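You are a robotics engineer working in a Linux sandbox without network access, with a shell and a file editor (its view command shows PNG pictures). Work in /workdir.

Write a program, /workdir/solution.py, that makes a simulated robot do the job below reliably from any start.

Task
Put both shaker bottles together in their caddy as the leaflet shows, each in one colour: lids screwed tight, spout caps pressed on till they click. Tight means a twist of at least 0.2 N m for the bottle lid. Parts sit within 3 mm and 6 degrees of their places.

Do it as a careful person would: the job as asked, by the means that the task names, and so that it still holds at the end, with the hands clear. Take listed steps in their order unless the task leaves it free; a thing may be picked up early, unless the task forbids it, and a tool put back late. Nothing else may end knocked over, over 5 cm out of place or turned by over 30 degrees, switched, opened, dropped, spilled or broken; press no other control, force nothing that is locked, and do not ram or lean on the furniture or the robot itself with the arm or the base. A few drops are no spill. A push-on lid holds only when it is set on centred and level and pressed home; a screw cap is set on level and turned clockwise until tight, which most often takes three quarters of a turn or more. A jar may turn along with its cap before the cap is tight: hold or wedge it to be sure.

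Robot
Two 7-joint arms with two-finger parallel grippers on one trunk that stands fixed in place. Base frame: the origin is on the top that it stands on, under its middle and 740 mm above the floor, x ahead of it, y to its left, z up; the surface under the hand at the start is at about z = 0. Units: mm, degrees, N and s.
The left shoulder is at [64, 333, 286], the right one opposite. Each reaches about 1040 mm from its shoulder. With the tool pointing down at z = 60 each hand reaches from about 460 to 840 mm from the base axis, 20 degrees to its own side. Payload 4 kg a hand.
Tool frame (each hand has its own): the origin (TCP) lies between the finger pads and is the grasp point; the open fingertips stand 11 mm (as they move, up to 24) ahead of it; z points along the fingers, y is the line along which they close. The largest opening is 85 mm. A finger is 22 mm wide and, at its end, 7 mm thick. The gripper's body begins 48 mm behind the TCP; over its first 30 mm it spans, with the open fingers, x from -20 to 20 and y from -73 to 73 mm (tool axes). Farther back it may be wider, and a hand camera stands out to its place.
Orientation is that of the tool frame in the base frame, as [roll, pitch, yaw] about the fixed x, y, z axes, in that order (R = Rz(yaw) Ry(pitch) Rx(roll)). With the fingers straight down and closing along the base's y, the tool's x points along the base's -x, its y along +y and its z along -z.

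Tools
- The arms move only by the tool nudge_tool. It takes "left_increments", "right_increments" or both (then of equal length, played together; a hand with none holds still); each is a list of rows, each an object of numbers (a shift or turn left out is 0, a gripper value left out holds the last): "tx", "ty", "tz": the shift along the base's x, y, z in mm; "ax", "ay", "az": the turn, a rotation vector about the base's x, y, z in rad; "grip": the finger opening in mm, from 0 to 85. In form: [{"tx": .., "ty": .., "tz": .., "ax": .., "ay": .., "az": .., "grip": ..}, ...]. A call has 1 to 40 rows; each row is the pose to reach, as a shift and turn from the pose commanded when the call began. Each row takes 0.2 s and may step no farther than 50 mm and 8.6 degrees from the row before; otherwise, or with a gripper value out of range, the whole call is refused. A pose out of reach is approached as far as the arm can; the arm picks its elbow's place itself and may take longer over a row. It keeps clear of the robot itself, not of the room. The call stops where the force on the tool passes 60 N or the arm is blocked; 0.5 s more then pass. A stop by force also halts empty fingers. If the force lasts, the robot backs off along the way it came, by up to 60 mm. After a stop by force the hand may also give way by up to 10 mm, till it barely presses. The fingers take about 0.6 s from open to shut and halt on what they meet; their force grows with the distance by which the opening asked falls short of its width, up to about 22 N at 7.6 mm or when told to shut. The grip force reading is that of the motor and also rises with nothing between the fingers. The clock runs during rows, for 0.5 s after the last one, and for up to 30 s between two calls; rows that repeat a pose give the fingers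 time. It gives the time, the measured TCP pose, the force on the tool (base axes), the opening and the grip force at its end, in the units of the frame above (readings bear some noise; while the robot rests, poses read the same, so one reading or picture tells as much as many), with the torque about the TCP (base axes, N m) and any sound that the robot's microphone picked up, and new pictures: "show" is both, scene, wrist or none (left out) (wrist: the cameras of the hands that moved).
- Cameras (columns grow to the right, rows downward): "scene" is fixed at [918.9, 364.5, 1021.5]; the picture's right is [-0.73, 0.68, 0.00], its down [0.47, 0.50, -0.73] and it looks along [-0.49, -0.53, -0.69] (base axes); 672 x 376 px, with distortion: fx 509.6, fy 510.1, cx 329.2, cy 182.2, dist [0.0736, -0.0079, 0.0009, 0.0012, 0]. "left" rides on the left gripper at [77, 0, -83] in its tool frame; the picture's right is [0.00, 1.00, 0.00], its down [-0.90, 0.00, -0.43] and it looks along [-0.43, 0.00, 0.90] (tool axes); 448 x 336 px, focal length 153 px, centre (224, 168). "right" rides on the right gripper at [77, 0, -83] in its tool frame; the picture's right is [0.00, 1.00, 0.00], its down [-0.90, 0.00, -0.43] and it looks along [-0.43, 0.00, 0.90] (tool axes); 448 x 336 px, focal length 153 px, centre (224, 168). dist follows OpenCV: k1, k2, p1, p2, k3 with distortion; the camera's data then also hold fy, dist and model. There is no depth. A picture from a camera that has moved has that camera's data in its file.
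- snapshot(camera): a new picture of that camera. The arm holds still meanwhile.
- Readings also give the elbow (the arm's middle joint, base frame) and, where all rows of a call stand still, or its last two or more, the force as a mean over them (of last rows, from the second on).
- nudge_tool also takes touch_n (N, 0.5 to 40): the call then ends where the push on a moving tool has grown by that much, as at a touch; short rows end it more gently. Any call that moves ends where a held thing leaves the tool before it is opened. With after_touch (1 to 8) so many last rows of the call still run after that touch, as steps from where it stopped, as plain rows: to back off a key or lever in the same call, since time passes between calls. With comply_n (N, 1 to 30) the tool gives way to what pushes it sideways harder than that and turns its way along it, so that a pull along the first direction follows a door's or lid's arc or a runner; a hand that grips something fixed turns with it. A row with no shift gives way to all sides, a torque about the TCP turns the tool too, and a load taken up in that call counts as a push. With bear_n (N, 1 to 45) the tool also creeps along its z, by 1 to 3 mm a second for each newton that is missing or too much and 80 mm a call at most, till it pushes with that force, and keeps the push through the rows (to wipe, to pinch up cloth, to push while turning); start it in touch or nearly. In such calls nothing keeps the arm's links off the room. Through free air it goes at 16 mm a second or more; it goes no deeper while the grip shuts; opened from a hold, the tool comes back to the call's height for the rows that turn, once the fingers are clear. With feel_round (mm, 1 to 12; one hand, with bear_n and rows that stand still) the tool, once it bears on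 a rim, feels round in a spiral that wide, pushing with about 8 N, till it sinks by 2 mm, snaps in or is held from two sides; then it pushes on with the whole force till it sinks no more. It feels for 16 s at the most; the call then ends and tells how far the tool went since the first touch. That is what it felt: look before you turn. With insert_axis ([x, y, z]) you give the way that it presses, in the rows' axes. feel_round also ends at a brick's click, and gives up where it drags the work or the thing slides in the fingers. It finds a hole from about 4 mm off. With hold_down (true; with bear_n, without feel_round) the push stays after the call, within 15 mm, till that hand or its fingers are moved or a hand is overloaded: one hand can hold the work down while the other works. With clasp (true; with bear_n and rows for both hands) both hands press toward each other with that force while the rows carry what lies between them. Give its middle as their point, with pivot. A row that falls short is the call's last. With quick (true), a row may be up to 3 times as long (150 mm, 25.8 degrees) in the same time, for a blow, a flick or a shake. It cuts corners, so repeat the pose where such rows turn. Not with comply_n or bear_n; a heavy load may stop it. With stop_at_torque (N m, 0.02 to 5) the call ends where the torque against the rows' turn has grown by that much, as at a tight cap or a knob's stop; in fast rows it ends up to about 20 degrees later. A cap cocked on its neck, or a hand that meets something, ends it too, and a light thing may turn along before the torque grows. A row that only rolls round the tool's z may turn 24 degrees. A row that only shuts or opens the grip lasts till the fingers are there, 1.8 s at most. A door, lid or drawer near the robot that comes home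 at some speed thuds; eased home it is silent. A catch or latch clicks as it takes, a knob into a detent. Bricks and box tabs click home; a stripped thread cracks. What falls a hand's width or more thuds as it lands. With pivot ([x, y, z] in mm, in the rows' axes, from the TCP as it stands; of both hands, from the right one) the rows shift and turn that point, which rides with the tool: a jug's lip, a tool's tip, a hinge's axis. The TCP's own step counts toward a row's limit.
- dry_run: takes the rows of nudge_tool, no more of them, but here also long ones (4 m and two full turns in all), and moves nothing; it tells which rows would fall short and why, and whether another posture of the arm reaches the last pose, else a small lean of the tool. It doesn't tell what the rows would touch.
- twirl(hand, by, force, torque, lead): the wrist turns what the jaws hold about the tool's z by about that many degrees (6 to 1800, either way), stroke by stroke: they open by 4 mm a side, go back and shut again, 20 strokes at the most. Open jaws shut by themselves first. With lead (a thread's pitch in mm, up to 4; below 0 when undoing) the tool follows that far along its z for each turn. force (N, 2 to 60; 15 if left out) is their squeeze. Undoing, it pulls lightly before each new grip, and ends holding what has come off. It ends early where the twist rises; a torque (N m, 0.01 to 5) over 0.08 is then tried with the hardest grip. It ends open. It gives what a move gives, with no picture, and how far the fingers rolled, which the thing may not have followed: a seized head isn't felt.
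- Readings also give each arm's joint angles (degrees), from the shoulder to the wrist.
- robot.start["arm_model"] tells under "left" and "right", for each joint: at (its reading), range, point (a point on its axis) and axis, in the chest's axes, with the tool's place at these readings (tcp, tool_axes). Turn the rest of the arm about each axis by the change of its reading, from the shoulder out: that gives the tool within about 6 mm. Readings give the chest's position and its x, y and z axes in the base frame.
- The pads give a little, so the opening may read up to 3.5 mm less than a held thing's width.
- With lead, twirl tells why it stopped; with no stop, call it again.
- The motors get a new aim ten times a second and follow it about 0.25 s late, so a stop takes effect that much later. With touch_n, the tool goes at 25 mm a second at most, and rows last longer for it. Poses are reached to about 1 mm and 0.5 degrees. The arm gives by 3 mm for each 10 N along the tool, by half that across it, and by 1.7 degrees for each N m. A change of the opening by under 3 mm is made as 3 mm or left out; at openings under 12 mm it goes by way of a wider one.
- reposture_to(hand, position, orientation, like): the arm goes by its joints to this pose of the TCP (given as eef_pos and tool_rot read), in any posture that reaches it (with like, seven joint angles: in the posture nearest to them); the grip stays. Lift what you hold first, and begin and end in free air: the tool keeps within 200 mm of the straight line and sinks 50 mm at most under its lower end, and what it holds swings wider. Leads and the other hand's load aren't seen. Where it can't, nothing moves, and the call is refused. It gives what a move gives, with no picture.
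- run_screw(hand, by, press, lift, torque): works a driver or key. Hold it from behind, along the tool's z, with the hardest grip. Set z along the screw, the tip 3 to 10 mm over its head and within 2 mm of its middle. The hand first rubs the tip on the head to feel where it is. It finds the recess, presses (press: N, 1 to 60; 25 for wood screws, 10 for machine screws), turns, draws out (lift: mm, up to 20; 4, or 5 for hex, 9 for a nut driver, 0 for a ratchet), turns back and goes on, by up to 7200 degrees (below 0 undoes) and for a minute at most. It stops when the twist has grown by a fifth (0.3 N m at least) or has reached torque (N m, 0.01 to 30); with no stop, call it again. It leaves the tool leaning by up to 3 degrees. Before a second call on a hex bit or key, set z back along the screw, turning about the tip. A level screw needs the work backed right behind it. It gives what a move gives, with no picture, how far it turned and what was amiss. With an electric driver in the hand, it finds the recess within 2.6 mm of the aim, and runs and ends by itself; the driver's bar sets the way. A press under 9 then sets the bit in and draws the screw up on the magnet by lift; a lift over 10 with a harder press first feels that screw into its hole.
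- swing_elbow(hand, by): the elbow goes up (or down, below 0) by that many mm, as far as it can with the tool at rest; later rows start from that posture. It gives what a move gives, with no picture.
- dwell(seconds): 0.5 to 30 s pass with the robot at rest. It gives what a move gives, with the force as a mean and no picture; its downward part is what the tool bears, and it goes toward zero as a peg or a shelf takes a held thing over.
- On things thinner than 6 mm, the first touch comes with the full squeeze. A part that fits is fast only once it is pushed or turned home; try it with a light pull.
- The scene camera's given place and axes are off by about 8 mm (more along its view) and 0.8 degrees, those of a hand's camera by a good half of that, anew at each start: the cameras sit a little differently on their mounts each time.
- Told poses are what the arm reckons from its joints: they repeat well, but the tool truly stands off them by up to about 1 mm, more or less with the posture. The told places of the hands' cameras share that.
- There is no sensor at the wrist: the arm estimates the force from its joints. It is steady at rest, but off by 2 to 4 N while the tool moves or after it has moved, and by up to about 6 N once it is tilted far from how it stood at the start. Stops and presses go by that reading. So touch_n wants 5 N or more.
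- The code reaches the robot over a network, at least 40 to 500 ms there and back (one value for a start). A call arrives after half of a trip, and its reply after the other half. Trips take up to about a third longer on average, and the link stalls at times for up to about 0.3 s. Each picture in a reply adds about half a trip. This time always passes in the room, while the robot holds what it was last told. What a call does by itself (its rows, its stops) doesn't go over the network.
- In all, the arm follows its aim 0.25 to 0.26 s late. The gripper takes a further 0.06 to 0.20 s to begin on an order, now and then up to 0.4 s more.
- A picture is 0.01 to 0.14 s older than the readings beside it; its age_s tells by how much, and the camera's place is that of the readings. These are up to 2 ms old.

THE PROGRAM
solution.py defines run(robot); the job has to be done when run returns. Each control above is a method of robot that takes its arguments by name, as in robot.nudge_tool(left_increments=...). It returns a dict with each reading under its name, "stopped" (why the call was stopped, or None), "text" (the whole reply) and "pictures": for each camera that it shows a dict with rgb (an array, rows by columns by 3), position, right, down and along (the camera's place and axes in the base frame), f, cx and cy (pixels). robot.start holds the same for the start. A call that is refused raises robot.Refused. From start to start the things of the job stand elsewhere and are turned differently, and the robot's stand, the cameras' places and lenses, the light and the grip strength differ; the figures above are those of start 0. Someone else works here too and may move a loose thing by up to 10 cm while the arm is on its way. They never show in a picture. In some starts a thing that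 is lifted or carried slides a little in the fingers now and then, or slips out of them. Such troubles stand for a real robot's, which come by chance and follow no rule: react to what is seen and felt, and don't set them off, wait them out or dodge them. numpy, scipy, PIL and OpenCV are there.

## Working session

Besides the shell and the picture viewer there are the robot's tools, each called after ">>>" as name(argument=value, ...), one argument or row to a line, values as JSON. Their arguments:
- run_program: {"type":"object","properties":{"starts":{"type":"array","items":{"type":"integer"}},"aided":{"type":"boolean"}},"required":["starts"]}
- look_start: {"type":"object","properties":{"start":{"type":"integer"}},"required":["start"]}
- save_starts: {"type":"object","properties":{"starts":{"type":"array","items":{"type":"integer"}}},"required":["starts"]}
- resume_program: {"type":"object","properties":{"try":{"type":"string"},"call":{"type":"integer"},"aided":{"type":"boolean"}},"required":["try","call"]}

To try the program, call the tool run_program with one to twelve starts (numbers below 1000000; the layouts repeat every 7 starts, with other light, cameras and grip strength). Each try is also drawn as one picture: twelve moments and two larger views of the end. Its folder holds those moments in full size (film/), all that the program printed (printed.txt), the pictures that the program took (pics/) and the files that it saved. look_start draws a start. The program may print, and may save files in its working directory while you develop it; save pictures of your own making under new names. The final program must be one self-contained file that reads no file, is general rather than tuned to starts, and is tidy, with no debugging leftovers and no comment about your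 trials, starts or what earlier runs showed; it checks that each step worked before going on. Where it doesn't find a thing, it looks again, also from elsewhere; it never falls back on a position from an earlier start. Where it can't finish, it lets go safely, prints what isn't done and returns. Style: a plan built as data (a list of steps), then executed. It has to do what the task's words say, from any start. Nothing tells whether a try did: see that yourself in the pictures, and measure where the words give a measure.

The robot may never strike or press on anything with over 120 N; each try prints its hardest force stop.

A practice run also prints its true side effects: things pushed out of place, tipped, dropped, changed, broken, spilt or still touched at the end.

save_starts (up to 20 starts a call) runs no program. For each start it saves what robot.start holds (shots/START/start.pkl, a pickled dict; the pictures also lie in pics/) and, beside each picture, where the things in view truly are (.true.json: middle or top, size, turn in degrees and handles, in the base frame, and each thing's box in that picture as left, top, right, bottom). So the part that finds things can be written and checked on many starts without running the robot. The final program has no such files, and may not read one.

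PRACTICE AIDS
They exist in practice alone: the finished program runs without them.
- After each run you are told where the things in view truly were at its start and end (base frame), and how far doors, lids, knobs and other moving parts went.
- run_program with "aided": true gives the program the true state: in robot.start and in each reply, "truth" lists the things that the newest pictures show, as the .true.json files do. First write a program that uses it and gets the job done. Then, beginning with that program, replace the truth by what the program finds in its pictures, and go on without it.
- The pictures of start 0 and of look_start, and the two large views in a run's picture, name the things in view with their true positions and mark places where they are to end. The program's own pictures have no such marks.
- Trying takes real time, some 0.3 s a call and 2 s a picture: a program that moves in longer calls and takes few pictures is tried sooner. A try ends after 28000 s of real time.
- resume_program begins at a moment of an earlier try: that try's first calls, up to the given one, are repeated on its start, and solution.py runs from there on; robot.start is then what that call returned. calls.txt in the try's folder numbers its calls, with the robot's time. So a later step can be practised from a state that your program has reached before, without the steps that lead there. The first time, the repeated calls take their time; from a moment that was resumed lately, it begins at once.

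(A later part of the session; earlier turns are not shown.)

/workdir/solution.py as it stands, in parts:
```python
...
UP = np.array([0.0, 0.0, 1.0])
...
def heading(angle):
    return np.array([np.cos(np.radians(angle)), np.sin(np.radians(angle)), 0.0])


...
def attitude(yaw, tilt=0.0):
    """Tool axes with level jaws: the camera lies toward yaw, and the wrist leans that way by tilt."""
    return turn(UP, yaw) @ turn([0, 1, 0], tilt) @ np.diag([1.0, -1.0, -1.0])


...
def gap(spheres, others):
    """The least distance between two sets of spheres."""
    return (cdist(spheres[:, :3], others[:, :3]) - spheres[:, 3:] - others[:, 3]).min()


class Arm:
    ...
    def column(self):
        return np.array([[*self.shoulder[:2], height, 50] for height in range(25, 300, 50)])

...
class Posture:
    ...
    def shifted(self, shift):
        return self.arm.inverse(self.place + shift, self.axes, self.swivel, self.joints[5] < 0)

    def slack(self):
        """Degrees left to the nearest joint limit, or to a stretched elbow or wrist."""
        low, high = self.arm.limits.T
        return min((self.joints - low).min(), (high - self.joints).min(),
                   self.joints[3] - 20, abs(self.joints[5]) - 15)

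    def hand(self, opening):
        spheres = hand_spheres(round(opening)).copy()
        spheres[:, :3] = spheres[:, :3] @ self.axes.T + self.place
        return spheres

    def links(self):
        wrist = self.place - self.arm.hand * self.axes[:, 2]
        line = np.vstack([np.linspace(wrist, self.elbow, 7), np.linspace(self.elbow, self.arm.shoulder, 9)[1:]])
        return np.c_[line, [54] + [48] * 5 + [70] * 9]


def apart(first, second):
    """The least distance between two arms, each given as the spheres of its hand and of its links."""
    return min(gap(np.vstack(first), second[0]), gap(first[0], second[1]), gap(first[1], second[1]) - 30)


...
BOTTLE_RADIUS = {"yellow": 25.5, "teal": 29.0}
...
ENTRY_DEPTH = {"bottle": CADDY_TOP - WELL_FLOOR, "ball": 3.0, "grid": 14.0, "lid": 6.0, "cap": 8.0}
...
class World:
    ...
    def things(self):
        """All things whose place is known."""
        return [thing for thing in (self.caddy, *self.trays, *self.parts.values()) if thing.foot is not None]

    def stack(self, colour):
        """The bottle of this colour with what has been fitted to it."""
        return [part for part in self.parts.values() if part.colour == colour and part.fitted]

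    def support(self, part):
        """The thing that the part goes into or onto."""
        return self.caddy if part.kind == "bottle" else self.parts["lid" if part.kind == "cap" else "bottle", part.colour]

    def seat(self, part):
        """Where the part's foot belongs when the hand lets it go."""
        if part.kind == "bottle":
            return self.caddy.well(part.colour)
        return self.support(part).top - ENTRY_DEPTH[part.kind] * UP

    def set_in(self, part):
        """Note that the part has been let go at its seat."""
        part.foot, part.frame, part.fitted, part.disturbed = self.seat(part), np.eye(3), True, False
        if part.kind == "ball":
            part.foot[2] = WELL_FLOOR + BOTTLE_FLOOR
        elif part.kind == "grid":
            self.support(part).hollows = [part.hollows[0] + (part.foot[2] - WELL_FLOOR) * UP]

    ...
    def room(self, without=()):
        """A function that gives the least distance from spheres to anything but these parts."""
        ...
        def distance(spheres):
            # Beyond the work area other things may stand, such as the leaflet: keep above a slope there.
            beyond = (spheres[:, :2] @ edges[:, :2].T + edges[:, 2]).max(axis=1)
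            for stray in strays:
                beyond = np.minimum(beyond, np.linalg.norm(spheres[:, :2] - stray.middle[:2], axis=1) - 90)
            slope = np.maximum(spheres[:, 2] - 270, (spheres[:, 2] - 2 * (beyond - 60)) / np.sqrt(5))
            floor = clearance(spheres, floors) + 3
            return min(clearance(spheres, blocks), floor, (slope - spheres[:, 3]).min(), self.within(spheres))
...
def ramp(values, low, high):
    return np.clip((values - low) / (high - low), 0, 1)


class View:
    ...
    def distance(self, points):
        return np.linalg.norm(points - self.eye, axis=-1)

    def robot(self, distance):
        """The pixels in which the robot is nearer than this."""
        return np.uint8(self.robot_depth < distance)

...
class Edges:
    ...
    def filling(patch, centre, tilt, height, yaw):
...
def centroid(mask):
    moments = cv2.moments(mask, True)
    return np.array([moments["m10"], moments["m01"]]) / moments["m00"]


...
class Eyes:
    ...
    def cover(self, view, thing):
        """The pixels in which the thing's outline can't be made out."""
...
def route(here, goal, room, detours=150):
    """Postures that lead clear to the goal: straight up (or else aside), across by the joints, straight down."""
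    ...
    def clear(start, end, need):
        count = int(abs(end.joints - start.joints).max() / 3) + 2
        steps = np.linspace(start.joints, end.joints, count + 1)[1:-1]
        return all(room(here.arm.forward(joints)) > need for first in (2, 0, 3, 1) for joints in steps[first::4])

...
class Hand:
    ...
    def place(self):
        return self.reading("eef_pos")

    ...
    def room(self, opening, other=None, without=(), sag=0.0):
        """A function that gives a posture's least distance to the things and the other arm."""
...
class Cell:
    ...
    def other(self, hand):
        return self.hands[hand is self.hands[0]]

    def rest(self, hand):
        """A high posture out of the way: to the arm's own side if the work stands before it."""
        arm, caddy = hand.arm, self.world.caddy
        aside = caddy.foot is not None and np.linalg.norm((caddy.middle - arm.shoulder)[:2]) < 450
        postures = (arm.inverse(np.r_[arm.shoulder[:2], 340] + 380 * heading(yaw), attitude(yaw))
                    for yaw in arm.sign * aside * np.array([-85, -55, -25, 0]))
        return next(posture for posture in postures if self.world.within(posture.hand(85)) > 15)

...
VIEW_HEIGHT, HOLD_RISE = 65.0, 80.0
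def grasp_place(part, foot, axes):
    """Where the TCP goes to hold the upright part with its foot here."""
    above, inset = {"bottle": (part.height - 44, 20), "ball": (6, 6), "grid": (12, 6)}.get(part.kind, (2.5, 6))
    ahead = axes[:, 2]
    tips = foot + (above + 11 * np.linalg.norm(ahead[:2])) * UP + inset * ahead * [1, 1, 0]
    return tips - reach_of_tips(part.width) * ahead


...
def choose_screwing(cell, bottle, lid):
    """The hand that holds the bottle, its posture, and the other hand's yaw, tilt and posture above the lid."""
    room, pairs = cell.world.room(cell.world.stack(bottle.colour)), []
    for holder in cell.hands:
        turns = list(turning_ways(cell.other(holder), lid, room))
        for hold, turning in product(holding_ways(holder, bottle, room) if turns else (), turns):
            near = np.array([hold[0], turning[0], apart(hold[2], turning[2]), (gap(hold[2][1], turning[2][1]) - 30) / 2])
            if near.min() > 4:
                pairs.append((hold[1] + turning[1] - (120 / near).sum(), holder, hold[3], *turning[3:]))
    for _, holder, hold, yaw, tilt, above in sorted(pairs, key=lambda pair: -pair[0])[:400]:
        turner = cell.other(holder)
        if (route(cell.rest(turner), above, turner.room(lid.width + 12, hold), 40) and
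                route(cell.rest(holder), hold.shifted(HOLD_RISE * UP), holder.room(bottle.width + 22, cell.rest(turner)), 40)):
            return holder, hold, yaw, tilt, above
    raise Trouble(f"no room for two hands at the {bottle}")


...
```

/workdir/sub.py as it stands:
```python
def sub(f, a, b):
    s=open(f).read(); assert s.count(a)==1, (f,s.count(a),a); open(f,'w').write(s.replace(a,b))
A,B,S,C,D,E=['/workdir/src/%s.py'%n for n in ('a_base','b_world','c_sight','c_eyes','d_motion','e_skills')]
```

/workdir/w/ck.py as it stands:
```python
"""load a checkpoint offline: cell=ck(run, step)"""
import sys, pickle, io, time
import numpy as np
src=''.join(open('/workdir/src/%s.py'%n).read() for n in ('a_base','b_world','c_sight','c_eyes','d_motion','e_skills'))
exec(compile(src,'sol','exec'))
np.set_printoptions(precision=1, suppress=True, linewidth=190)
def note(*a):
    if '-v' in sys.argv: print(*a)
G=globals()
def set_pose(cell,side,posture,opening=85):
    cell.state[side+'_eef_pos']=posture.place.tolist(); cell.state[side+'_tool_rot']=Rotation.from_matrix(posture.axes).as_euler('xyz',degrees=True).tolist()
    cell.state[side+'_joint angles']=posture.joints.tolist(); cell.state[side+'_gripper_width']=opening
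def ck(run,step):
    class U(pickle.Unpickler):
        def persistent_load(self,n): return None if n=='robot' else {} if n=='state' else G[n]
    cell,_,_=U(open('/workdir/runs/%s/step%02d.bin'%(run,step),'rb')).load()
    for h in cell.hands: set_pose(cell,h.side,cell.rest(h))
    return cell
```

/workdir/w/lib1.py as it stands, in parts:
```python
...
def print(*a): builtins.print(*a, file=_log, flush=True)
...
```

```bash
cd /workdir; awk 'length>120 {print NR": "$0}' solution.py
```

```text
228:     return {"bottle": [(r - 8, h - ENTRY_DEPTH["grid"])], "grid": [(r - 10, 4.0), (5.5, 25.0)], "lid": [(8.2, 35.0)]}.get(kind, [])
304:         return [(np.degrees(np.arctan2(abs(out), -up)), -offset) for ends, (out, up, offset) in zip(hull.simplices, hull.equations)
321:     hollows = [lathe([(radius + 1, CADDY_TOP)]) + WELL_OFFSET[colour] * heading(0) for colour, radius in BOTTLE_RADIUS.items()]
393:         return self.caddy if part.kind == "bottle" else self.parts["lid" if part.kind == "cap" else "bottle", part.colour]
427:         corners = [rectangle(thing.middle, getattr(thing, "half", (70, 70)), thing.yaw) for thing in self.things() if thing not in strays]
522:             return 1.0 if thing.kind == "grid" else ramp(np.divide(*np.percentile(self.rgb[within, 1], [10, 70])), 0.45, 0.7)
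527:         """A bottle or cap has much the same outline either way round, but its open end is darker within than on the rim."""
540:         """The visible outline: points in the thing's axes, normals in the picture, which lie on hollows, and its share."""
543:         for piece, hollow in [(piece, False) for piece in thing.pieces] + [(ring, True) for ring in thing.hollows if facing]:
632:         change = solve(lambda x: np.concatenate([edges.misses(moved(origin, x @ freedom)) for edges in found]), len(freedom))
709:                 fills = [filling(patch, centroid(patch), tilt, height, yaw) for yaw in range(0, 360, 15 if tilt % 180 else 360)]
737:         spheres = [np.vstack([item.posture.hand(item.opening), item.posture.links()[1:], item.arm.column()]) for item in self.cell.hands]
747:             return not thing.colour or part.colour == thing.colour or view.distance(part.middle) < view.distance(thing.middle)
782:             rivals = [other for other in self.world.things() if other not in missing and bool(other.colour) == bool(thing.colour)]
814:             tips = [fit(Fingertips(view.posture), reach * np.eye(6)[:3], reach + 1, (view, view.robot(0))) for view in views]
819:                 found = [fit(copy(thing), freedom(thing, reach), reach, (view, self.cover(view, thing))) for view in near]
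874:         hands = sorted((hand for hand in self.cell.hands if not hand.load), key=lambda hand: np.linalg.norm(hand.place - thing.middle))
951:             rows = np.array([np.r_[across, 0, 0, 0], np.r_[0.7 * jaws, 0, 0, 0], np.r_[slide * UP, 0, 0, 0], np.r_[0, 0, 0, swing * jaws]])
1005:         if via.slack() > 0 and via.place[2] < 550 and room(via) > 20 and clear(start, via, first) and clear(via, end, last):
1377:     """Lower the held part onto its seat, trying this far round about if it lands on the rim; tells whether it went in."""
1446:                 body = [np.vstack(spheres) for spheres in zip(*[(item.hand(opening), item.links()) for item in sweep[::2]])]
1471:             near = np.array([hold[0], turning[0], apart(hold[2], turning[2]), (gap(hold[2][1], turning[2][1]) - 30) / 2])
1477:                 route(cell.rest(holder), hold.shifted(HOLD_RISE * UP), holder.room(bottle.width + 22, cell.rest(turner)), 40)):
1493:         sweep = [(grasp_place(lid, lid.foot, axes), axes) for axes in (attitude(yaw - angle, tilt) for angle in range(-20, 21, 5))]
```

```bash
cd /workdir; cp solution.py w/final_before.py; python - <<'E'
from sub import *
sub(B,'''    return {"bottle": [(r - 8, h - ENTRY_DEPTH["grid"])], "grid": [(r - 10, 4.0), (5.5, 25.0)], "lid": [(8.2, 35.0)]}.get(kind, [])''',
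'''    return {
        "bottle": [(r - 8, h - ENTRY_DEPTH["grid"])],
        "grid": [(r - 10, 4.0), (5.5, 25.0)],
        "lid": [(8.2, 35.0)],
    }.get(kind, [])''')
sub(B,''', -offset) for ends, (out, up, offset) in zip(hull.simplices, hull.equations)''',''', -offset)
                for ends, (out, up, offset) in zip(hull.simplices, hull.equations)''')
sub(B,''' * heading(0) for colour, radius in BOTTLE_RADIUS.items()]''',''' * heading(0)
               for colour, radius in BOTTLE_RADIUS.items()]''')
sub(B,'''        return self.caddy if part.kind == "bottle" else self.parts["lid" if part.kind == "cap" else "bottle", part.colour]''',
'''        if part.kind == "bottle":
            return self.caddy
        return self.parts["lid" if part.kind == "cap" else "bottle", part.colour]''')
sub(B,''', thing.yaw) for thing in self.things() if thing not in strays]''',''', thing.yaw)
                   for thing in self.things() if thing not in strays]''')
sub(S,'''            return 1.0 if thing.kind == "grid" else ramp(np.divide(*np.percentile(self.rgb[within, 1], [10, 70])), 0.45, 0.7)''',
'''            evenness = np.divide(*np.percentile(self.rgb[within, 1], [10, 70]))
            return 1.0 if thing.kind == "grid" else ramp(evenness, 0.45, 0.7)''')
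sub(S,'''"""A bottle or cap has much the same outline either way round, but its open end is darker within than on the rim."""''',
'''"""A bottle or cap has much the same outline either way round, but its open end is dark within the rim."""''')
sub(S,'''"""The visible outline: points in the thing's axes, normals in the picture, which lie on hollows, and its share."""''',
'''"""The visible outline: points on the thing, normals in the picture, which lie on hollows, and its share."""''')
sub(S,'''        for piece, hollow in [(piece, False) for piece in thing.pieces] + [(ring, True) for ring in thing.hollows if facing]:''',
'''        hollows = [(ring, True) for ring in thing.hollows if facing]
        for piece, hollow in [(piece, False) for piece in thing.pieces] + hollows:''')
sub(S,'''for edges in found]), len(freedom))''','''for edges in found]),
                       len(freedom))''')
sub(C,'''                fills = [filling(patch, centroid(patch), tilt, height, yaw) for yaw in range(0, 360, 15 if tilt % 180 else 360)]''',
'''                yaws = range(0, 360, 15 if tilt % 180 else 360)
                fills = [filling(patch, centroid(patch), tilt, height, yaw) for yaw in yaws]''')
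sub(C,'''item.arm.column()]) for item in self.cell.hands]''','''item.arm.column()])
                   for item in self.cell.hands]''')
sub(C,'''            return not thing.colour or part.colour == thing.colour or view.distance(part.middle) < view.distance(thing.middle)''',
'''            nearer = view.distance(part.middle) < view.distance(thing.middle)
            return not thing.colour or part.colour == thing.colour or nearer''')
sub(C,'''self.world.things() if other not in missing and bool(other.colour) == bool(thing.colour)]''','''self.world.things()
                      if other not in missing and bool(other.colour) == bool(thing.colour)]''')
sub(C,'''(view, view.robot(0))) for view in views]''','''(view, view.robot(0)))
                    for view in views]''')
sub(C,'''(view, self.cover(view, thing))) for view in near]''','''(view, self.cover(view, thing)))
                         for view in near]''')
sub(C,'''if not hand.load), key=lambda hand: np.linalg.norm(hand.place - thing.middle))''','''if not hand.load),
                       key=lambda hand: np.linalg.norm(hand.place - thing.middle))''')
sub(C,'''np.r_[0.7 * jaws, 0, 0, 0], np.r_[slide * UP''','''np.r_[0.7 * jaws, 0, 0, 0],
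                             np.r_[slide * UP''')
sub(D,'''        if via.slack() > 0 and via.place[2] < 550 and room(via) > 20 and clear(start, via, first) and clear(via, end, last):''',
'''        usable = via.slack() > 0 and via.place[2] < 550 and room(via) > 20
        if usable and clear(start, via, first) and clear(via, end, last):''')
sub(E,'''"""Lower the held part onto its seat, trying this far round about if it lands on the rim; tells whether it went in."""''',
'''"""Lower the held part to its seat, trying this far round about if it meets the rim; tells whether it went in."""''')
sub(E,'''                body = [np.vstack(spheres) for spheres in zip(*[(item.hand(opening), item.links()) for item in sweep[::2]])]''',
'''                swept = [(item.hand(opening), item.links()) for item in sweep[::2]]
                body = [np.vstack(spheres) for spheres in zip(*swept)]''')
sub(E,'''            near = np.array([hold[0], turning[0], apart(hold[2], turning[2]), (gap(hold[2][1], turning[2][1]) - 30) / 2])''',
'''            links = gap(hold[2][1], turning[2][1])
            near = np.array([hold[0], turning[0], apart(hold[2], turning[2]), (links - 30) / 2])''')
sub(E,'''        turner = cell.other(holder)
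        if (route(cell.rest(turner), above, turner.room(lid.width + 12, hold), 40) and
                route(cell.rest(holder), hold.shifted(HOLD_RISE * UP), holder.room(bottle.width + 22, cell.rest(turner)), 40)):''',
'''        turner, over = cell.other(holder), hold.shifted(HOLD_RISE * UP)
        if (route(cell.rest(turner), above, turner.room(lid.width + 12, hold), 40) and
                route(cell.rest(holder), over, holder.room(bottle.width + 22, cell.rest(turner)), 40)):''')
sub(E,'''        sweep = [(grasp_place(lid, lid.foot, axes), axes) for axes in (attitude(yaw - angle, tilt) for angle in range(-20, 21, 5))]''',
'''        attitudes = [attitude(yaw - angle, tilt) for angle in range(-20, 21, 5)]
        sweep = [(grasp_place(lid, lid.foot, axes), axes) for axes in attitudes]''')
E
python final.py; diff w/final_before.py solution.py | grep -c '^[<>]'; awk 'length>120' solution.py; cd w; python - <<'E'
from ck import *
cell=ck('032_start83',8); w=cell.world; lid=w.parts['lid','teal']; w.set_in(lid)
for p in w.stack('teal'): p.foot=p.foot+[0.7,-0.9,0]
t=time.time(); r=choose_screwing(cell,w.support(lid),lid); print(r[0].side,r[2:4],time.time()-t)
E
```

```text
1644 lines; longest 120
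74
right (230, -29) 3.038273334503174
```

>>> run_program(
  starts=[100,101,102,103,104,105,106,107,108,109,110,111],
)

```text
start 100: the program ran to its end; ended at 842 s after 511 calls; force stops 0; side effects: shaker lid is still touched; picture: runs/033_start100/film.png
truly, at the start (base frame, mm): bottle caddy middle [205.0, -378.0, 17.0], turned -94.0 degrees; shaker bottle middle [229.0, -118.0, 62.0], turned -90.0 degrees; mixing ball middle [119.0, -118.0, 18.0], turned -90.0 degrees; strainer grid middle [161.0, -660.0, 17.0], turned -96.0 degrees; shaker bottle middle [229.0, -28.0, 52.0], turned -90.0 degrees; mixing ball middle [119.0, -28.0, 18.0], turned -90.0 degrees; strainer grid middle [151.0, -750.0, 17.0], turned -96.0 degrees; bottle lid middle [235.0, -759.0, 22.0], turned -96.0 degrees; spout cap middle [76.0, -741.0, 12.0], turned -96.0 degrees; bottle lid middle [245.0, -670.0, 22.0], turned -96.0 degrees; spout cap middle [86.0, -652.0, 12.0], turned -96.0 degrees; shaker leaflet middle [479.0, -355.0, 133.0], turned -85.0 degrees; bottle tray middle [179.0, -73.0, 8.0], turned -90.0 degrees; napkin middle [351.0, 257.0, 18.0], its own corners [[315.0, 211.0, 1.0], [266.0, 279.0, 15.0], [380.0, 358.0, 1.0], [467.0, 147.0, 1.0]], 32% lying open
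truly, at the end (base frame, mm): bottle caddy middle [206.0, -377.0, 17.0], turned -94.0 degrees; shaker bottle middle [211.0, -328.0, 68.0], turned -105.0 degrees; strainer grid middle [209.0, -328.0, 126.0], turned -14.0 degrees; shaker bottle middle [203.0, -428.0, 58.0], turned 171.0 degrees; mixing ball middle [203.0, -435.0, 29.0], turned 163.0 degrees; strainer grid middle [203.0, -428.0, 105.0], turned -61.0 degrees; bottle lid middle [135.0, -328.0, 45.0], turned -125.0 degrees; spout cap middle [76.0, -741.0, 12.0], turned -96.0 degrees; bottle lid middle [203.0, -428.0, 112.0], turned 103.0 degrees; spout cap middle [86.0, -652.0, 12.0], turned -96.0 degrees; napkin middle [351.0, 257.0, 18.0], its own corners [[315.0, 211.0, 1.0], [266.0, 279.0, 15.0], [380.0, 358.0, 1.0], [467.0, 147.0, 1.0]], 32% lying open; bottle lid tray middle [166.0, -706.0, 8.0], turned -96.0 degrees
Mishap: the teal lid is not in its place
Mishap: no way to take the teal lid
Mishap: no way to take the teal lid
Mishap: no way to take the teal lid
Mishap: no way to take the teal lid
Mishap: no way to take the teal lid
Not done: screw the lids tight (teal lid); press the spout caps on; take the hands away

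start 101: the program ran to its end; ended at 670 s after 418 calls; force stops 0; side effects: none; picture: runs/033_start101/film.png
truly, at the start (base frame, mm): bottle caddy middle [222.0, -382.0, 17.0], turned 127.0 degrees; shaker bottle middle [180.0, -595.0, 62.0], turned 90.0 degrees; mixing ball middle [290.0, -595.0, 18.0], turned 90.0 degrees; strainer grid middle [237.0, -48.0, 17.0], turned 103.0 degrees; shaker bottle middle [180.0, -685.0, 52.0], turned 90.0 degrees; mixing ball middle [290.0, -685.0, 18.0], turned 90.0 degrees; strainer grid middle [218.0, 39.0, 17.0], turned 103.0 degrees; bottle lid middle [135.0, 21.0, 22.0], turned 103.0 degrees; spout cap middle [291.0, 56.0, 12.0], turned 103.0 degrees; bottle lid middle [155.0, -67.0, 22.0], turned 103.0 degrees; spout cap middle [311.0, -32.0, 12.0], turned 103.0 degrees; bottle tray middle [230.0, -640.0, 8.0], turned 90.0 degrees; napkin middle [49.0, -957.0, 18.0], its own corners [[84.0, -911.0, 1.0], [134.0, -979.0, 15.0], [20.0, -1058.0, 1.0], [-68.0, -847.0, 1.0]], 32% lying open
truly, at the end (base frame, mm): bottle caddy middle [222.0, -382.0, 17.0], turned 127.0 degrees; shaker bottle middle [252.0, -422.0, 68.0], turned 135.0 degrees; mixing ball middle [424.0, -243.0, 16.0], turned 52.0 degrees; strainer grid middle [237.0, -48.0, 17.0], turned 103.0 degrees; shaker bottle middle [404.0, -253.0, 25.0], turned 115.0 degrees; strainer grid middle [218.0, 39.0, 17.0], turned 103.0 degrees; bottle lid middle [135.0, 21.0, 22.0], turned 103.0 degrees; spout cap middle [291.0, 56.0, 12.0], turned 103.0 degrees; bottle lid middle [155.0, -67.0, 22.0], turned 103.0 degrees; spout cap middle [311.0, -32.0, 12.0], turned 103.0 degrees; bottle tray middle [230.0, -640.0, 8.0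], turned 90.0 degrees; napkin middle [49.0, -957.0, 18.0], its own corners [[84.0, -911.0, 1.0], [134.0, -979.0, 15.0], [20.0, -1058.0, 1.0], [-68.0, -847.0, 1.0]], 32% lying open
Mishap: the ball for the yellow bottle is not in its place
Mishap: the fingers did not get hold of the ball for the yellow bottle
Mishap: the ball for the yellow bottle is not to be seen
Mishap: the ball for the yellow bottle is not to be seen
Mishap: the ball for the yellow bottle is not to be seen
Mishap: the ball for the yellow bottle is not to be seen
Mishap: the ball for the yellow bottle is not to be seen
Mishap: the left arm falls short
Not done: put a mixing ball into each bottle (ball for the yellow bottle); set the strainer grids in; screw the lids tight; press the spout caps on; take the hands away

start 102: the program ran to its end; ended at 1119 s after 599 calls; force stops 0; side effects: none; picture: runs/033_start102/film.png
truly, at the start (base frame, mm): bottle caddy middle [195.0, -352.0, 17.0], turned 99.0 degrees; shaker bottle middle [172.0, -587.0, 62.0], turned 93.0 degrees; mixing ball middle [282.0, -582.0, 18.0], turned 93.0 degrees; strainer grid middle [227.0, -61.0, 17.0], turned 87.0 degrees; shaker bottle middle [176.0, -677.0, 52.0], turned 93.0 degrees; mixing ball middle [286.0, -672.0, 18.0], turned 93.0 degrees; strainer grid middle [232.0, 29.0, 17.0], turned 87.0 degrees; bottle lid middle [147.0, 33.0, 22.0], turned 87.0 degrees; spout cap middle [307.0, 24.0, 12.0], turned 87.0 degrees; bottle lid middle [143.0, -57.0, 22.0], turned 87.0 degrees; spout cap middle [302.0, -65.0, 12.0], turned 87.0 degrees; bottle tray middle [224.0, -629.0, 8.0], turned 93.0 degrees; napkin middle [49.0, -957.0, 18.0], its own corners [[84.0, -911.0, 1.0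], [134.0, -979.0, 15.0], [20.0, -1058.0, 1.0], [-68.0, -847.0, 1.0]], 32% lying open; bottle lid tray middle [220.0, -16.0, 8.0], turned 87.0 degrees
truly, at the end (base frame, mm): bottle caddy middle [196.0, -351.0, 17.0], turned 99.0 degrees; shaker bottle middle [205.0, -401.0, 68.0], turned 135.0 degrees; strainer grid middle [204.0, -401.0, 125.0], turned -6.0 degrees; shaker bottle middle [187.0, -302.0, 58.0], turned 180.0 degrees; bottle lid middle [205.0, -401.0, 132.0], turned 159.0 degrees; spout cap middle [205.0, -401.0, 148.0], turned 13.0 degrees; bottle lid middle [187.0, -302.0, 112.0], turned -65.0 degrees; spout cap middle [187.0, -302.0, 128.0], turned 65.0 degrees; bottle tray middle [224.0, -629.0, 8.0], turned 93.0 degrees; napkin middle [49.0, -957.0, 18.0], its own corners [[84.0, -911.0, 1.0], [134.0, -979.0, 15.0], [20.0, -1058.0, 1.0], [-68.0, -847.0, 1.0]], 32% lying open
Both shakers stand assembled in the caddy.

start 103: the program ran to its end; ended at 1059 s after 639 calls; force stops 0; side effects: none; picture: runs/033_start103/film.png
truly, at the start (base frame, mm): bottle caddy middle [214.0, -319.0, 17.0], turned 102.0 degrees; shaker bottle middle [230.0, -545.0, 62.0], turned 90.0 degrees; mixing ball middle [340.0, -545.0, 18.0], turned 90.0 degrees; strainer grid middle [293.0, 5.0, 17.0], turned 90.0 degrees; shaker bottle middle [230.0, -635.0, 52.0], turned 90.0 degrees; mixing ball middle [340.0, -635.0, 18.0], turned 90.0 degrees; strainer grid middle [293.0, 95.0, 17.0], turned 90.0 degrees; bottle lid middle [208.0, 94.0, 22.0], turned 90.0 degrees; spout cap middle [368.0, 95.0, 12.0], turned 90.0 degrees; bottle lid middle [208.0, 4.0, 22.0], turned 90.0 degrees; spout cap middle [368.0, 5.0, 12.0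], turned 90.0 degrees; bottle lid tray middle [283.0, 50.0, 8.0], turned 90.0 degrees; napkin middle [99.0, -907.0, 18.0], its own corners [[134.0, -861.0, 1.0], [184.0, -929.0, 15.0], [70.0, -1008.0, 1.0], [-18.0, -797.0, 1.0]], 32% lying open; bottle tray middle [280.0, -590.0, 8.0], turned 90.0 degrees
truly, at the end (base frame, mm): bottle caddy middle [214.0, -320.0, 17.0], turned 103.0 degrees; shaker bottle middle [226.0, -370.0, 68.0], turned 127.0 degrees; mixing ball middle [205.0, -280.0, 29.0], turned 160.0 degrees; shaker bottle middle [202.0, -272.0, 58.0], turned 173.0 degrees; bottle lid middle [226.0, -370.0, 132.0], turned 174.0 degrees; spout cap middle [226.0, -370.0, 148.0], turned 16.0 degrees; bottle lid middle [202.0, -272.0, 112.0], turned -112.0 degrees; spout cap middle [202.0, -272.0, 128.0], turned 59.0 degrees; napkin middle [99.0, -907.0, 18.0], its own corners [[134.0, -861.0, 1.0], [184.0, -929.0, 15.0], [70.0, -1008.0, 1.0], [-18.0, -797.0, 1.0]], 32% lying open; bottle tray middle [280.0, -590.0, 8.0], turned 90.0 degrees
Both shakers stand assembled in the caddy.

start 104: the program ran to its end; ended at 1165 s after 636 calls; force stops 0; side effects: none; picture: runs/033_start104/film.png
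truly, at the start (base frame, mm): bottle caddy middle [200.0, -351.0, 17.0], turned 77.0 degrees; shaker bottle middle [172.0, -599.0, 62.0], turned 91.0 degrees; mixing ball middle [282.0, -597.0, 18.0], turned 91.0 degrees; strainer grid middle [262.0, -57.0, 17.0], turned 100.0 degrees; shaker bottle middle [173.0, -689.0, 52.0], turned 91.0 degrees; mixing ball middle [283.0, -687.0, 18.0], turned 91.0 degrees; strainer grid middle [247.0, 32.0, 17.0], turned 100.0 degrees; bottle lid middle [163.0, 17.0, 22.0], turned 100.0 degrees; spout cap middle [321.0, 44.0, 12.0], turned 100.0 degrees; bottle lid middle [179.0, -72.0, 22.0], turned 100.0 degrees; spout cap middle [336.0, -44.0, 12.0], turned 100.0 degrees; bottle lid tray middle [245.0, -15.0, 8.0], turned 100.0 degrees; bottle tray middle [222.0, -643.0, 8.0], turned 91.0 degrees; napkin middle [49.0, -957.0, 18.0], its own corners [[84.0, -911.0, 1.0], [134.0, -979.0, 15.0], [20.0, -1058.0, 1.0], [-68.0, -847.0, 1.0]], 32% lying open
truly, at the end (base frame, mm): bottle caddy middle [201.0, -351.0, 17.0], turned 77.0 degrees; shaker bottle middle [190.0, -400.0, 68.0], turned 132.0 degrees; mixing ball middle [210.0, -311.0, 29.0], turned 155.0 degrees; shaker bottle middle [212.0, -303.0, 58.0], turned -179.0 degrees; bottle lid middle [190.0, -400.0, 132.0], turned 172.0 degrees; spout cap middle [190.0, -400.0, 148.0], turned 10.0 degrees; bottle lid middle [212.0, -303.0, 112.0], turned -81.0 degrees; spout cap middle [212.0, -303.0, 128.0], turned 85.0 degrees; bottle tray middle [222.0, -643.0, 8.0], turned 91.0 degrees; napkin middle [49.0, -957.0, 18.0], its own corners [[84.0, -911.0, 1.0], [134.0, -979.0, 15.0], [20.0, -1058.0, 1.0], [-68.0, -847.0, 1.0]], 32% lying open
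Both shakers stand assembled in the caddy.

start 105: the program ran to its end; ended at 1023 s after 613 calls; force stops 0; side effects: none; picture: runs/033_start105/film.png
truly, at the start (base frame, mm): bottle caddy middle [205.0, -308.0, 17.0], turned 98.0 degrees; shaker bottle middle [180.0, -595.0, 62.0], turned 90.0 degrees; mixing ball middle [290.0, -595.0, 18.0], turned 90.0 degrees; strainer grid middle [240.0, -57.0, 17.0], turned 87.0 degrees; shaker bottle middle [180.0, -685.0, 52.0], turned 90.0 degrees; mixing ball middle [290.0, -685.0, 18.0], turned 90.0 degrees; strainer grid middle [244.0, 33.0, 17.0], turned 87.0 degrees; bottle lid middle [159.0, 37.0, 22.0], turned 87.0 degrees; spout cap middle [319.0, 30.0, 12.0], turned 87.0 degrees; bottle lid middle [155.0, -53.0, 22.0], turned 87.0 degrees; spout cap middle [315.0, -60.0, 12.0], turned 87.0 degrees; bottle lid tray middle [232.0, -12.0, 8.0], turned 87.0 degrees; bottle tray middle [230.0, -640.0, 8.0], turned 90.0 degrees; napkin middle [49.0, -957.0, 18.0], its own corners [[84.0, -911.0, 1.0], [134.0, -979.0, 15.0], [20.0, -1058.0, 1.0], [-68.0, -847.0, 1.0]], 32% lying open
truly, at the end (base frame, mm): bottle caddy middle [205.0, -308.0, 17.0], turned 98.0 degrees; shaker bottle middle [213.0, -358.0, 68.0], turned 149.0 degrees; mixing ball middle [193.0, -256.0, 29.0], turned 176.0 degrees; shaker bottle middle [197.0, -259.0, 58.0], turned -167.0 degrees; bottle lid middle [213.0, -358.0, 132.0], turned 177.0 degrees; spout cap middle [213.0, -358.0, 148.0], turned 28.0 degrees; bottle lid middle [197.0, -259.0, 112.0], turned -94.0 degrees; spout cap middle [197.0, -259.0, 128.0], turned 73.0 degrees; bottle tray middle [230.0, -640.0, 8.0], turned 90.0 degrees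; napkin middle [49.0, -957.0, 18.0], its own corners [[84.0, -911.0, 1.0], [134.0, -979.0, 15.0], [20.0, -1058.0, 1.0], [-68.0, -847.0, 1.0]], 32% lying open
Both shakers stand assembled in the caddy.

start 106: the program ran to its end; ended at 1090 s after 609 calls; force stops 0; side effects: none; picture: runs/033_start106/film.png
truly, at the start (base frame, mm): bottle caddy middle [206.0, -323.0, 17.0], turned 103.0 degrees; shaker bottle middle [180.0, -595.0, 62.0], turned 90.0 degrees; mixing ball middle [290.0, -595.0, 18.0], turned 90.0 degrees; strainer grid middle [219.0, -52.0, 17.0], turned 91.0 degrees; shaker bottle middle [180.0, -685.0, 52.0], turned 90.0 degrees; mixing ball middle [290.0, -685.0, 18.0], turned 90.0 degrees; strainer grid middle [217.0, 38.0, 17.0], turned 91.0 degrees; bottle lid middle [132.0, 37.0, 22.0], turned 91.0 degrees; spout cap middle [292.0, 40.0, 12.0], turned 91.0 degrees; bottle lid middle [134.0, -53.0, 22.0], turned 91.0 degrees; spout cap middle [294.0, -50.0, 12.0], turned 91.0 degrees; bottle tray middle [230.0, -640.0, 8.0], turned 90.0 degrees; napkin middle [49.0, -957.0, 18.0], its own corners [[84.0, -911.0, 1.0], [134.0, -979.0, 15.0], [20.0, -1058.0, 1.0], [-68.0, -847.0, 1.0]], 32% lying open; bottle lid tray middle [208.0, -7.0, 8.0], turned 91.0 degrees
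truly, at the end (base frame, mm): bottle caddy middle [206.0, -324.0, 17.0], turned 103.0 degrees; shaker bottle middle [218.0, -373.0, 68.0], turned 129.0 degrees; strainer grid middle [219.0, -372.0, 125.0], turned 5.0 degrees; shaker bottle middle [194.0, -276.0, 58.0], turned 160.0 degrees; bottle lid middle [218.0, -373.0, 132.0], turned 178.0 degrees; spout cap middle [218.0, -373.0, 148.0], turned 19.0 degrees; bottle lid middle [194.0, -276.0, 112.0], turned -106.0 degrees; spout cap middle [194.0, -276.0, 128.0], turned 61.0 degrees; bottle tray middle [230.0, -640.0, 8.0], turned 90.0 degrees; napkin middle [49.0, -957.0, 18.0], its own corners [[84.0, -911.0, 1.0], [134.0, -979.0, 15.0], [20.0, -1058.0, 1.0], [-68.0, -847.0, 1.0]], 32% lying open
Both shakers stand assembled in the caddy.

start 107: the program ran to its end; ended at 1088 s after 620 calls; force stops 0; side effects: none; picture: runs/033_start107/film.png
truly, at the start (base frame, mm): bottle caddy middle [205.0, -378.0, 17.0], turned -94.0 degrees; shaker bottle middle [229.0, -118.0, 62.0], turned -90.0 degrees; strainer grid middle [161.0, -660.0, 17.0], turned -96.0 degrees; shaker bottle middle [229.0, -28.0, 52.0], turned -90.0 degrees; strainer grid middle [151.0, -750.0, 17.0], turned -96.0 degrees; bottle lid middle [235.0, -759.0, 22.0], turned -96.0 degrees; spout cap middle [76.0, -741.0, 12.0], turned -96.0 degrees; bottle lid middle [245.0, -670.0, 22.0], turned -96.0 degrees; spout cap middle [86.0, -652.0, 12.0], turned -96.0 degrees; shaker leaflet middle [479.0, -355.0, 133.0], turned -85.0 degrees; bottle lid tray middle [166.0, -706.0, 8.0], turned -96.0 degrees; bottle tray middle [179.0, -73.0, 8.0], turned -90.0 degrees
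truly, at the end (base frame, mm): bottle caddy middle [205.0, -378.0, 17.0], turned -94.0 degrees; shaker bottle middle [208.0, -328.0, 68.0], turned -109.0 degrees; mixing ball middle [202.0, -432.0, 29.0], turned 162.0 degrees; shaker bottle middle [203.0, -428.0, 58.0], turned 171.0 degrees; bottle lid middle [208.0, -328.0, 132.0], turned 158.0 degrees; spout cap middle [208.0, -328.0, 148.0], turned -7.0 degrees; bottle lid middle [203.0, -428.0, 112.0], turned 104.0 degrees; spout cap middle [203.0, -428.0, 128.0], turned -52.0 degrees; napkin middle [351.0, 257.0, 18.0], its own corners [[315.0, 211.0, 1.0], [266.0, 279.0, 15.0], [380.0, 358.0, 1.0], [467.0, 147.0, 1.0]], 32% lying open; bottle lid tray middle [166.0, -706.0, 8.0], turned -96.0 degrees
Both shakers stand assembled in the caddy.

start 108: the program ran to its end; ended at 929 s after 585 calls; force stops 0; side effects: none; picture: runs/033_start108/film.png
truly, at the start (base frame, mm): bottle caddy middle [222.0, -382.0, 17.0], turned 127.0 degrees; shaker bottle middle [180.0, -595.0, 62.0], turned 90.0 degrees; mixing ball middle [290.0, -595.0, 18.0], turned 90.0 degrees; strainer grid middle [237.0, -48.0, 17.0], turned 103.0 degrees; shaker bottle middle [180.0, -685.0, 52.0], turned 90.0 degrees; mixing ball middle [290.0, -685.0, 18.0], turned 90.0 degrees; strainer grid middle [218.0, 39.0, 17.0], turned 103.0 degrees; bottle lid middle [135.0, 21.0, 22.0], turned 103.0 degrees; spout cap middle [291.0, 56.0, 12.0], turned 103.0 degrees; bottle lid middle [155.0, -67.0, 22.0], turned 103.0 degrees; spout cap middle [311.0, -32.0, 12.0], turned 103.0 degrees; bottle tray middle [230.0, -640.0, 8.0], turned 90.0 degrees; napkin middle [49.0, -957.0, 18.0], its own corners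 [[84.0, -911.0, 1.0], [134.0, -979.0, 15.0], [20.0, -1058.0, 1.0], [-68.0, -847.0, 1.0]], 32% lying open
truly, at the end (base frame, mm): bottle caddy middle [222.0, -382.0, 17.0], turned 127.0 degrees; shaker bottle middle [253.0, -423.0, 68.0], turned 131.0 degrees; mixing ball middle [196.0, -343.0, 29.0], turned 21.0 degrees; strainer grid middle [253.0, -423.0, 125.0], turned 16.0 degrees; shaker bottle middle [192.0, -342.0, 58.0], turned 153.0 degrees; bottle lid middle [253.0, -423.0, 132.0], turned 175.0 degrees; spout cap middle [253.0, -423.0, 148.0], turned 12.0 degrees; bottle lid middle [192.0, -342.0, 112.0], turned -164.0 degrees; spout cap middle [192.0, -342.0, 128.0], turned 43.0 degrees; bottle tray middle [230.0, -640.0, 8.0], turned 90.0 degrees; napkin middle [49.0, -957.0, 18.0], its own corners [[84.0, -911.0, 1.0], [134.0, -979.0, 15.0], [20.0, -1058.0, 1.0], [-68.0, -847.0, 1.0]], 32% lying open
Both shakers stand assembled in the caddy.

start 109: the program ran to its end; ended at 1244 s after 602 calls; force stops 0; side effects: none; picture: runs/033_start109/film.png
truly, at the start (base frame, mm): bottle caddy middle [195.0, -352.0, 17.0], turned 99.0 degrees; shaker bottle middle [172.0, -587.0, 62.0], turned 93.0 degrees; mixing ball middle [282.0, -582.0, 18.0], turned 93.0 degrees; strainer grid middle [227.0, -61.0, 17.0], turned 87.0 degrees; shaker bottle middle [176.0, -677.0, 52.0], turned 93.0 degrees; mixing ball middle [286.0, -672.0, 18.0], turned 93.0 degrees; strainer grid middle [232.0, 29.0, 17.0], turned 87.0 degrees; bottle lid middle [147.0, 33.0, 22.0], turned 87.0 degrees; spout cap middle [307.0, 24.0, 12.0], turned 87.0 degrees; bottle lid middle [143.0, -57.0, 22.0], turned 87.0 degrees; spout cap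 middle [302.0, -65.0, 12.0], turned 87.0 degrees; bottle tray middle [224.0, -629.0, 8.0], turned 93.0 degrees; napkin middle [49.0, -957.0, 18.0], its own corners [[84.0, -911.0, 1.0], [134.0, -979.0, 15.0], [20.0, -1058.0, 1.0], [-68.0, -847.0, 1.0]], 32% lying open; bottle lid tray middle [220.0, -16.0, 8.0], turned 87.0 degrees
truly, at the end (base frame, mm): bottle caddy middle [195.0, -351.0, 17.0], turned 99.0 degrees; shaker bottle middle [204.0, -401.0, 68.0], turned 131.0 degrees; mixing ball middle [185.0, -310.0, 29.0], turned 165.0 degrees; strainer grid middle [204.0, -401.0, 125.0], turned -16.0 degrees; shaker bottle middle [187.0, -303.0, 58.0], turned -178.0 degrees; bottle lid middle [204.0, -401.0, 132.0], turned 160.0 degrees; spout cap middle [204.0, -401.0, 148.0], turned -12.0 degrees; bottle lid middle [187.0, -303.0, 112.0], turned -69.0 degrees; spout cap middle [187.0, -303.0, 128.0], turned 62.0 degrees; bottle tray middle [224.0, -629.0, 8.0], turned 93.0 degrees; napkin middle [49.0, -957.0, 18.0], its own corners [[84.0, -911.0, 1.0], [134.0, -979.0, 15.0], [20.0, -1058.0, 1.0], [-68.0, -847.0, 1.0]], 32% lying open
Both shakers stand assembled in the caddy.

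start 110: the program ran to its end; ended at 975 s after 606 calls; force stops 0; side effects: none; picture: runs/033_start110/film.png
truly, at the start (base frame, mm): bottle caddy middle [214.0, -319.0, 17.0], turned 102.0 degrees; shaker bottle middle [230.0, -545.0, 62.0], turned 90.0 degrees; mixing ball middle [340.0, -545.0, 18.0], turned 90.0 degrees; strainer grid middle [293.0, 5.0, 17.0], turned 90.0 degrees; shaker bottle middle [230.0, -635.0, 52.0], turned 90.0 degrees; mixing ball middle [340.0, -635.0, 18.0], turned 90.0 degrees; strainer grid middle [293.0, 95.0, 17.0], turned 90.0 degrees; bottle lid middle [208.0, 94.0, 22.0], turned 90.0 degrees; spout cap middle [368.0, 95.0, 12.0], turned 90.0 degrees; bottle lid middle [208.0, 4.0, 22.0], turned 90.0 degrees; spout cap middle [368.0, 5.0, 12.0], turned 90.0 degrees; napkin middle [99.0, -907.0, 18.0], its own corners [[134.0, -861.0, 1.0], [184.0, -929.0, 15.0], [70.0, -1008.0, 1.0], [-18.0, -797.0, 1.0]], 32% lying open; bottle tray middle [280.0, -590.0, 8.0], turned 90.0 degrees; bottle lid tray middle [283.0, 50.0, 8.0], turned 90.0 degrees
truly, at the end (base frame, mm): bottle caddy middle [214.0, -319.0, 17.0], turned 102.0 degrees; shaker bottle middle [225.0, -368.0, 68.0], turned 129.0 degrees; mixing ball middle [200.0, -279.0, 29.0], turned 144.0 degrees; shaker bottle middle [202.0, -271.0, 58.0], turned 171.0 degrees; bottle lid middle [225.0, -368.0, 132.0], turned 177.0 degrees; spout cap middle [225.0, -368.0, 148.0], turned 16.0 degrees; bottle lid middle [202.0, -271.0, 112.0], turned -114.0 degrees; spout cap middle [202.0, -271.0, 128.0], turned 60.0 degrees; napkin middle [99.0, -907.0, 18.0], its own corners [[134.0, -861.0, 1.0], [184.0, -929.0, 15.0], [70.0,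 -1008.0, 1.0], [-18.0, -797.0, 1.0]], 32% lying open; bottle tray middle [280.0, -590.0, 8.0], turned 90.0 degrees
Both shakers stand assembled in the caddy.

start 111: the program ran to its end; ended at 1194 s after 607 calls; force stops 0; side effects: none; picture: runs/033_start111/film.png
truly, at the start (base frame, mm): bottle caddy middle [200.0, -351.0, 17.0], turned 77.0 degrees; shaker bottle middle [172.0, -599.0, 62.0], turned 91.0 degrees; mixing ball middle [282.0, -597.0, 18.0], turned 91.0 degrees; strainer grid middle [262.0, -57.0, 17.0], turned 100.0 degrees; shaker bottle middle [173.0, -689.0, 52.0], turned 91.0 degrees; mixing ball middle [283.0, -687.0, 18.0], turned 91.0 degrees; strainer grid middle [247.0, 32.0, 17.0], turned 100.0 degrees; bottle lid middle [163.0, 17.0, 22.0], turned 100.0 degrees; spout cap middle [321.0, 45.0, 12.0], turned 100.0 degrees; bottle lid middle [179.0, -72.0, 22.0], turned 100.0 degrees; spout cap middle [336.0, -44.0, 12.0], turned 100.0 degrees; bottle lid tray middle [245.0, -14.0, 8.0], turned 100.0 degrees; bottle tray middle [222.0, -643.0, 8.0], turned 91.0 degrees; napkin middle [49.0, -957.0, 18.0], its own corners [[85.0, -911.0, 1.0], [134.0, -979.0, 15.0], [20.0, -1058.0, 1.0], [-67.0, -847.0, 1.0]], 32% lying open
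truly, at the end (base frame, mm): bottle caddy middle [200.0, -350.0, 17.0], turned 77.0 degrees; shaker bottle middle [190.0, -399.0, 68.0], turned 133.0 degrees; mixing ball middle [205.0, -309.0, 29.0], turned 139.0 degrees; shaker bottle middle [210.0, -302.0, 58.0], turned -180.0 degrees; bottle lid middle [190.0, -399.0, 132.0], turned 166.0 degrees; spout cap middle [190.0, -399.0, 148.0], turned 10.0 degrees; bottle lid middle [210.0, -302.0, 112.0], turned -80.0 degrees; spout cap middle [210.0, -302.0, 128.0], turned 73.0 degrees; bottle tray middle [222.0, -643.0, 8.0], turned 91.0 degrees; napkin middle [49.0, -957.0, 18.0], its own corners [[85.0, -911.0, 1.0], [134.0, -979.0, 15.0], [20.0, -1058.0, 1.0], [-67.0, -847.0, 1.0]], 32% lying open
Both shakers stand assembled in the caddy.
```

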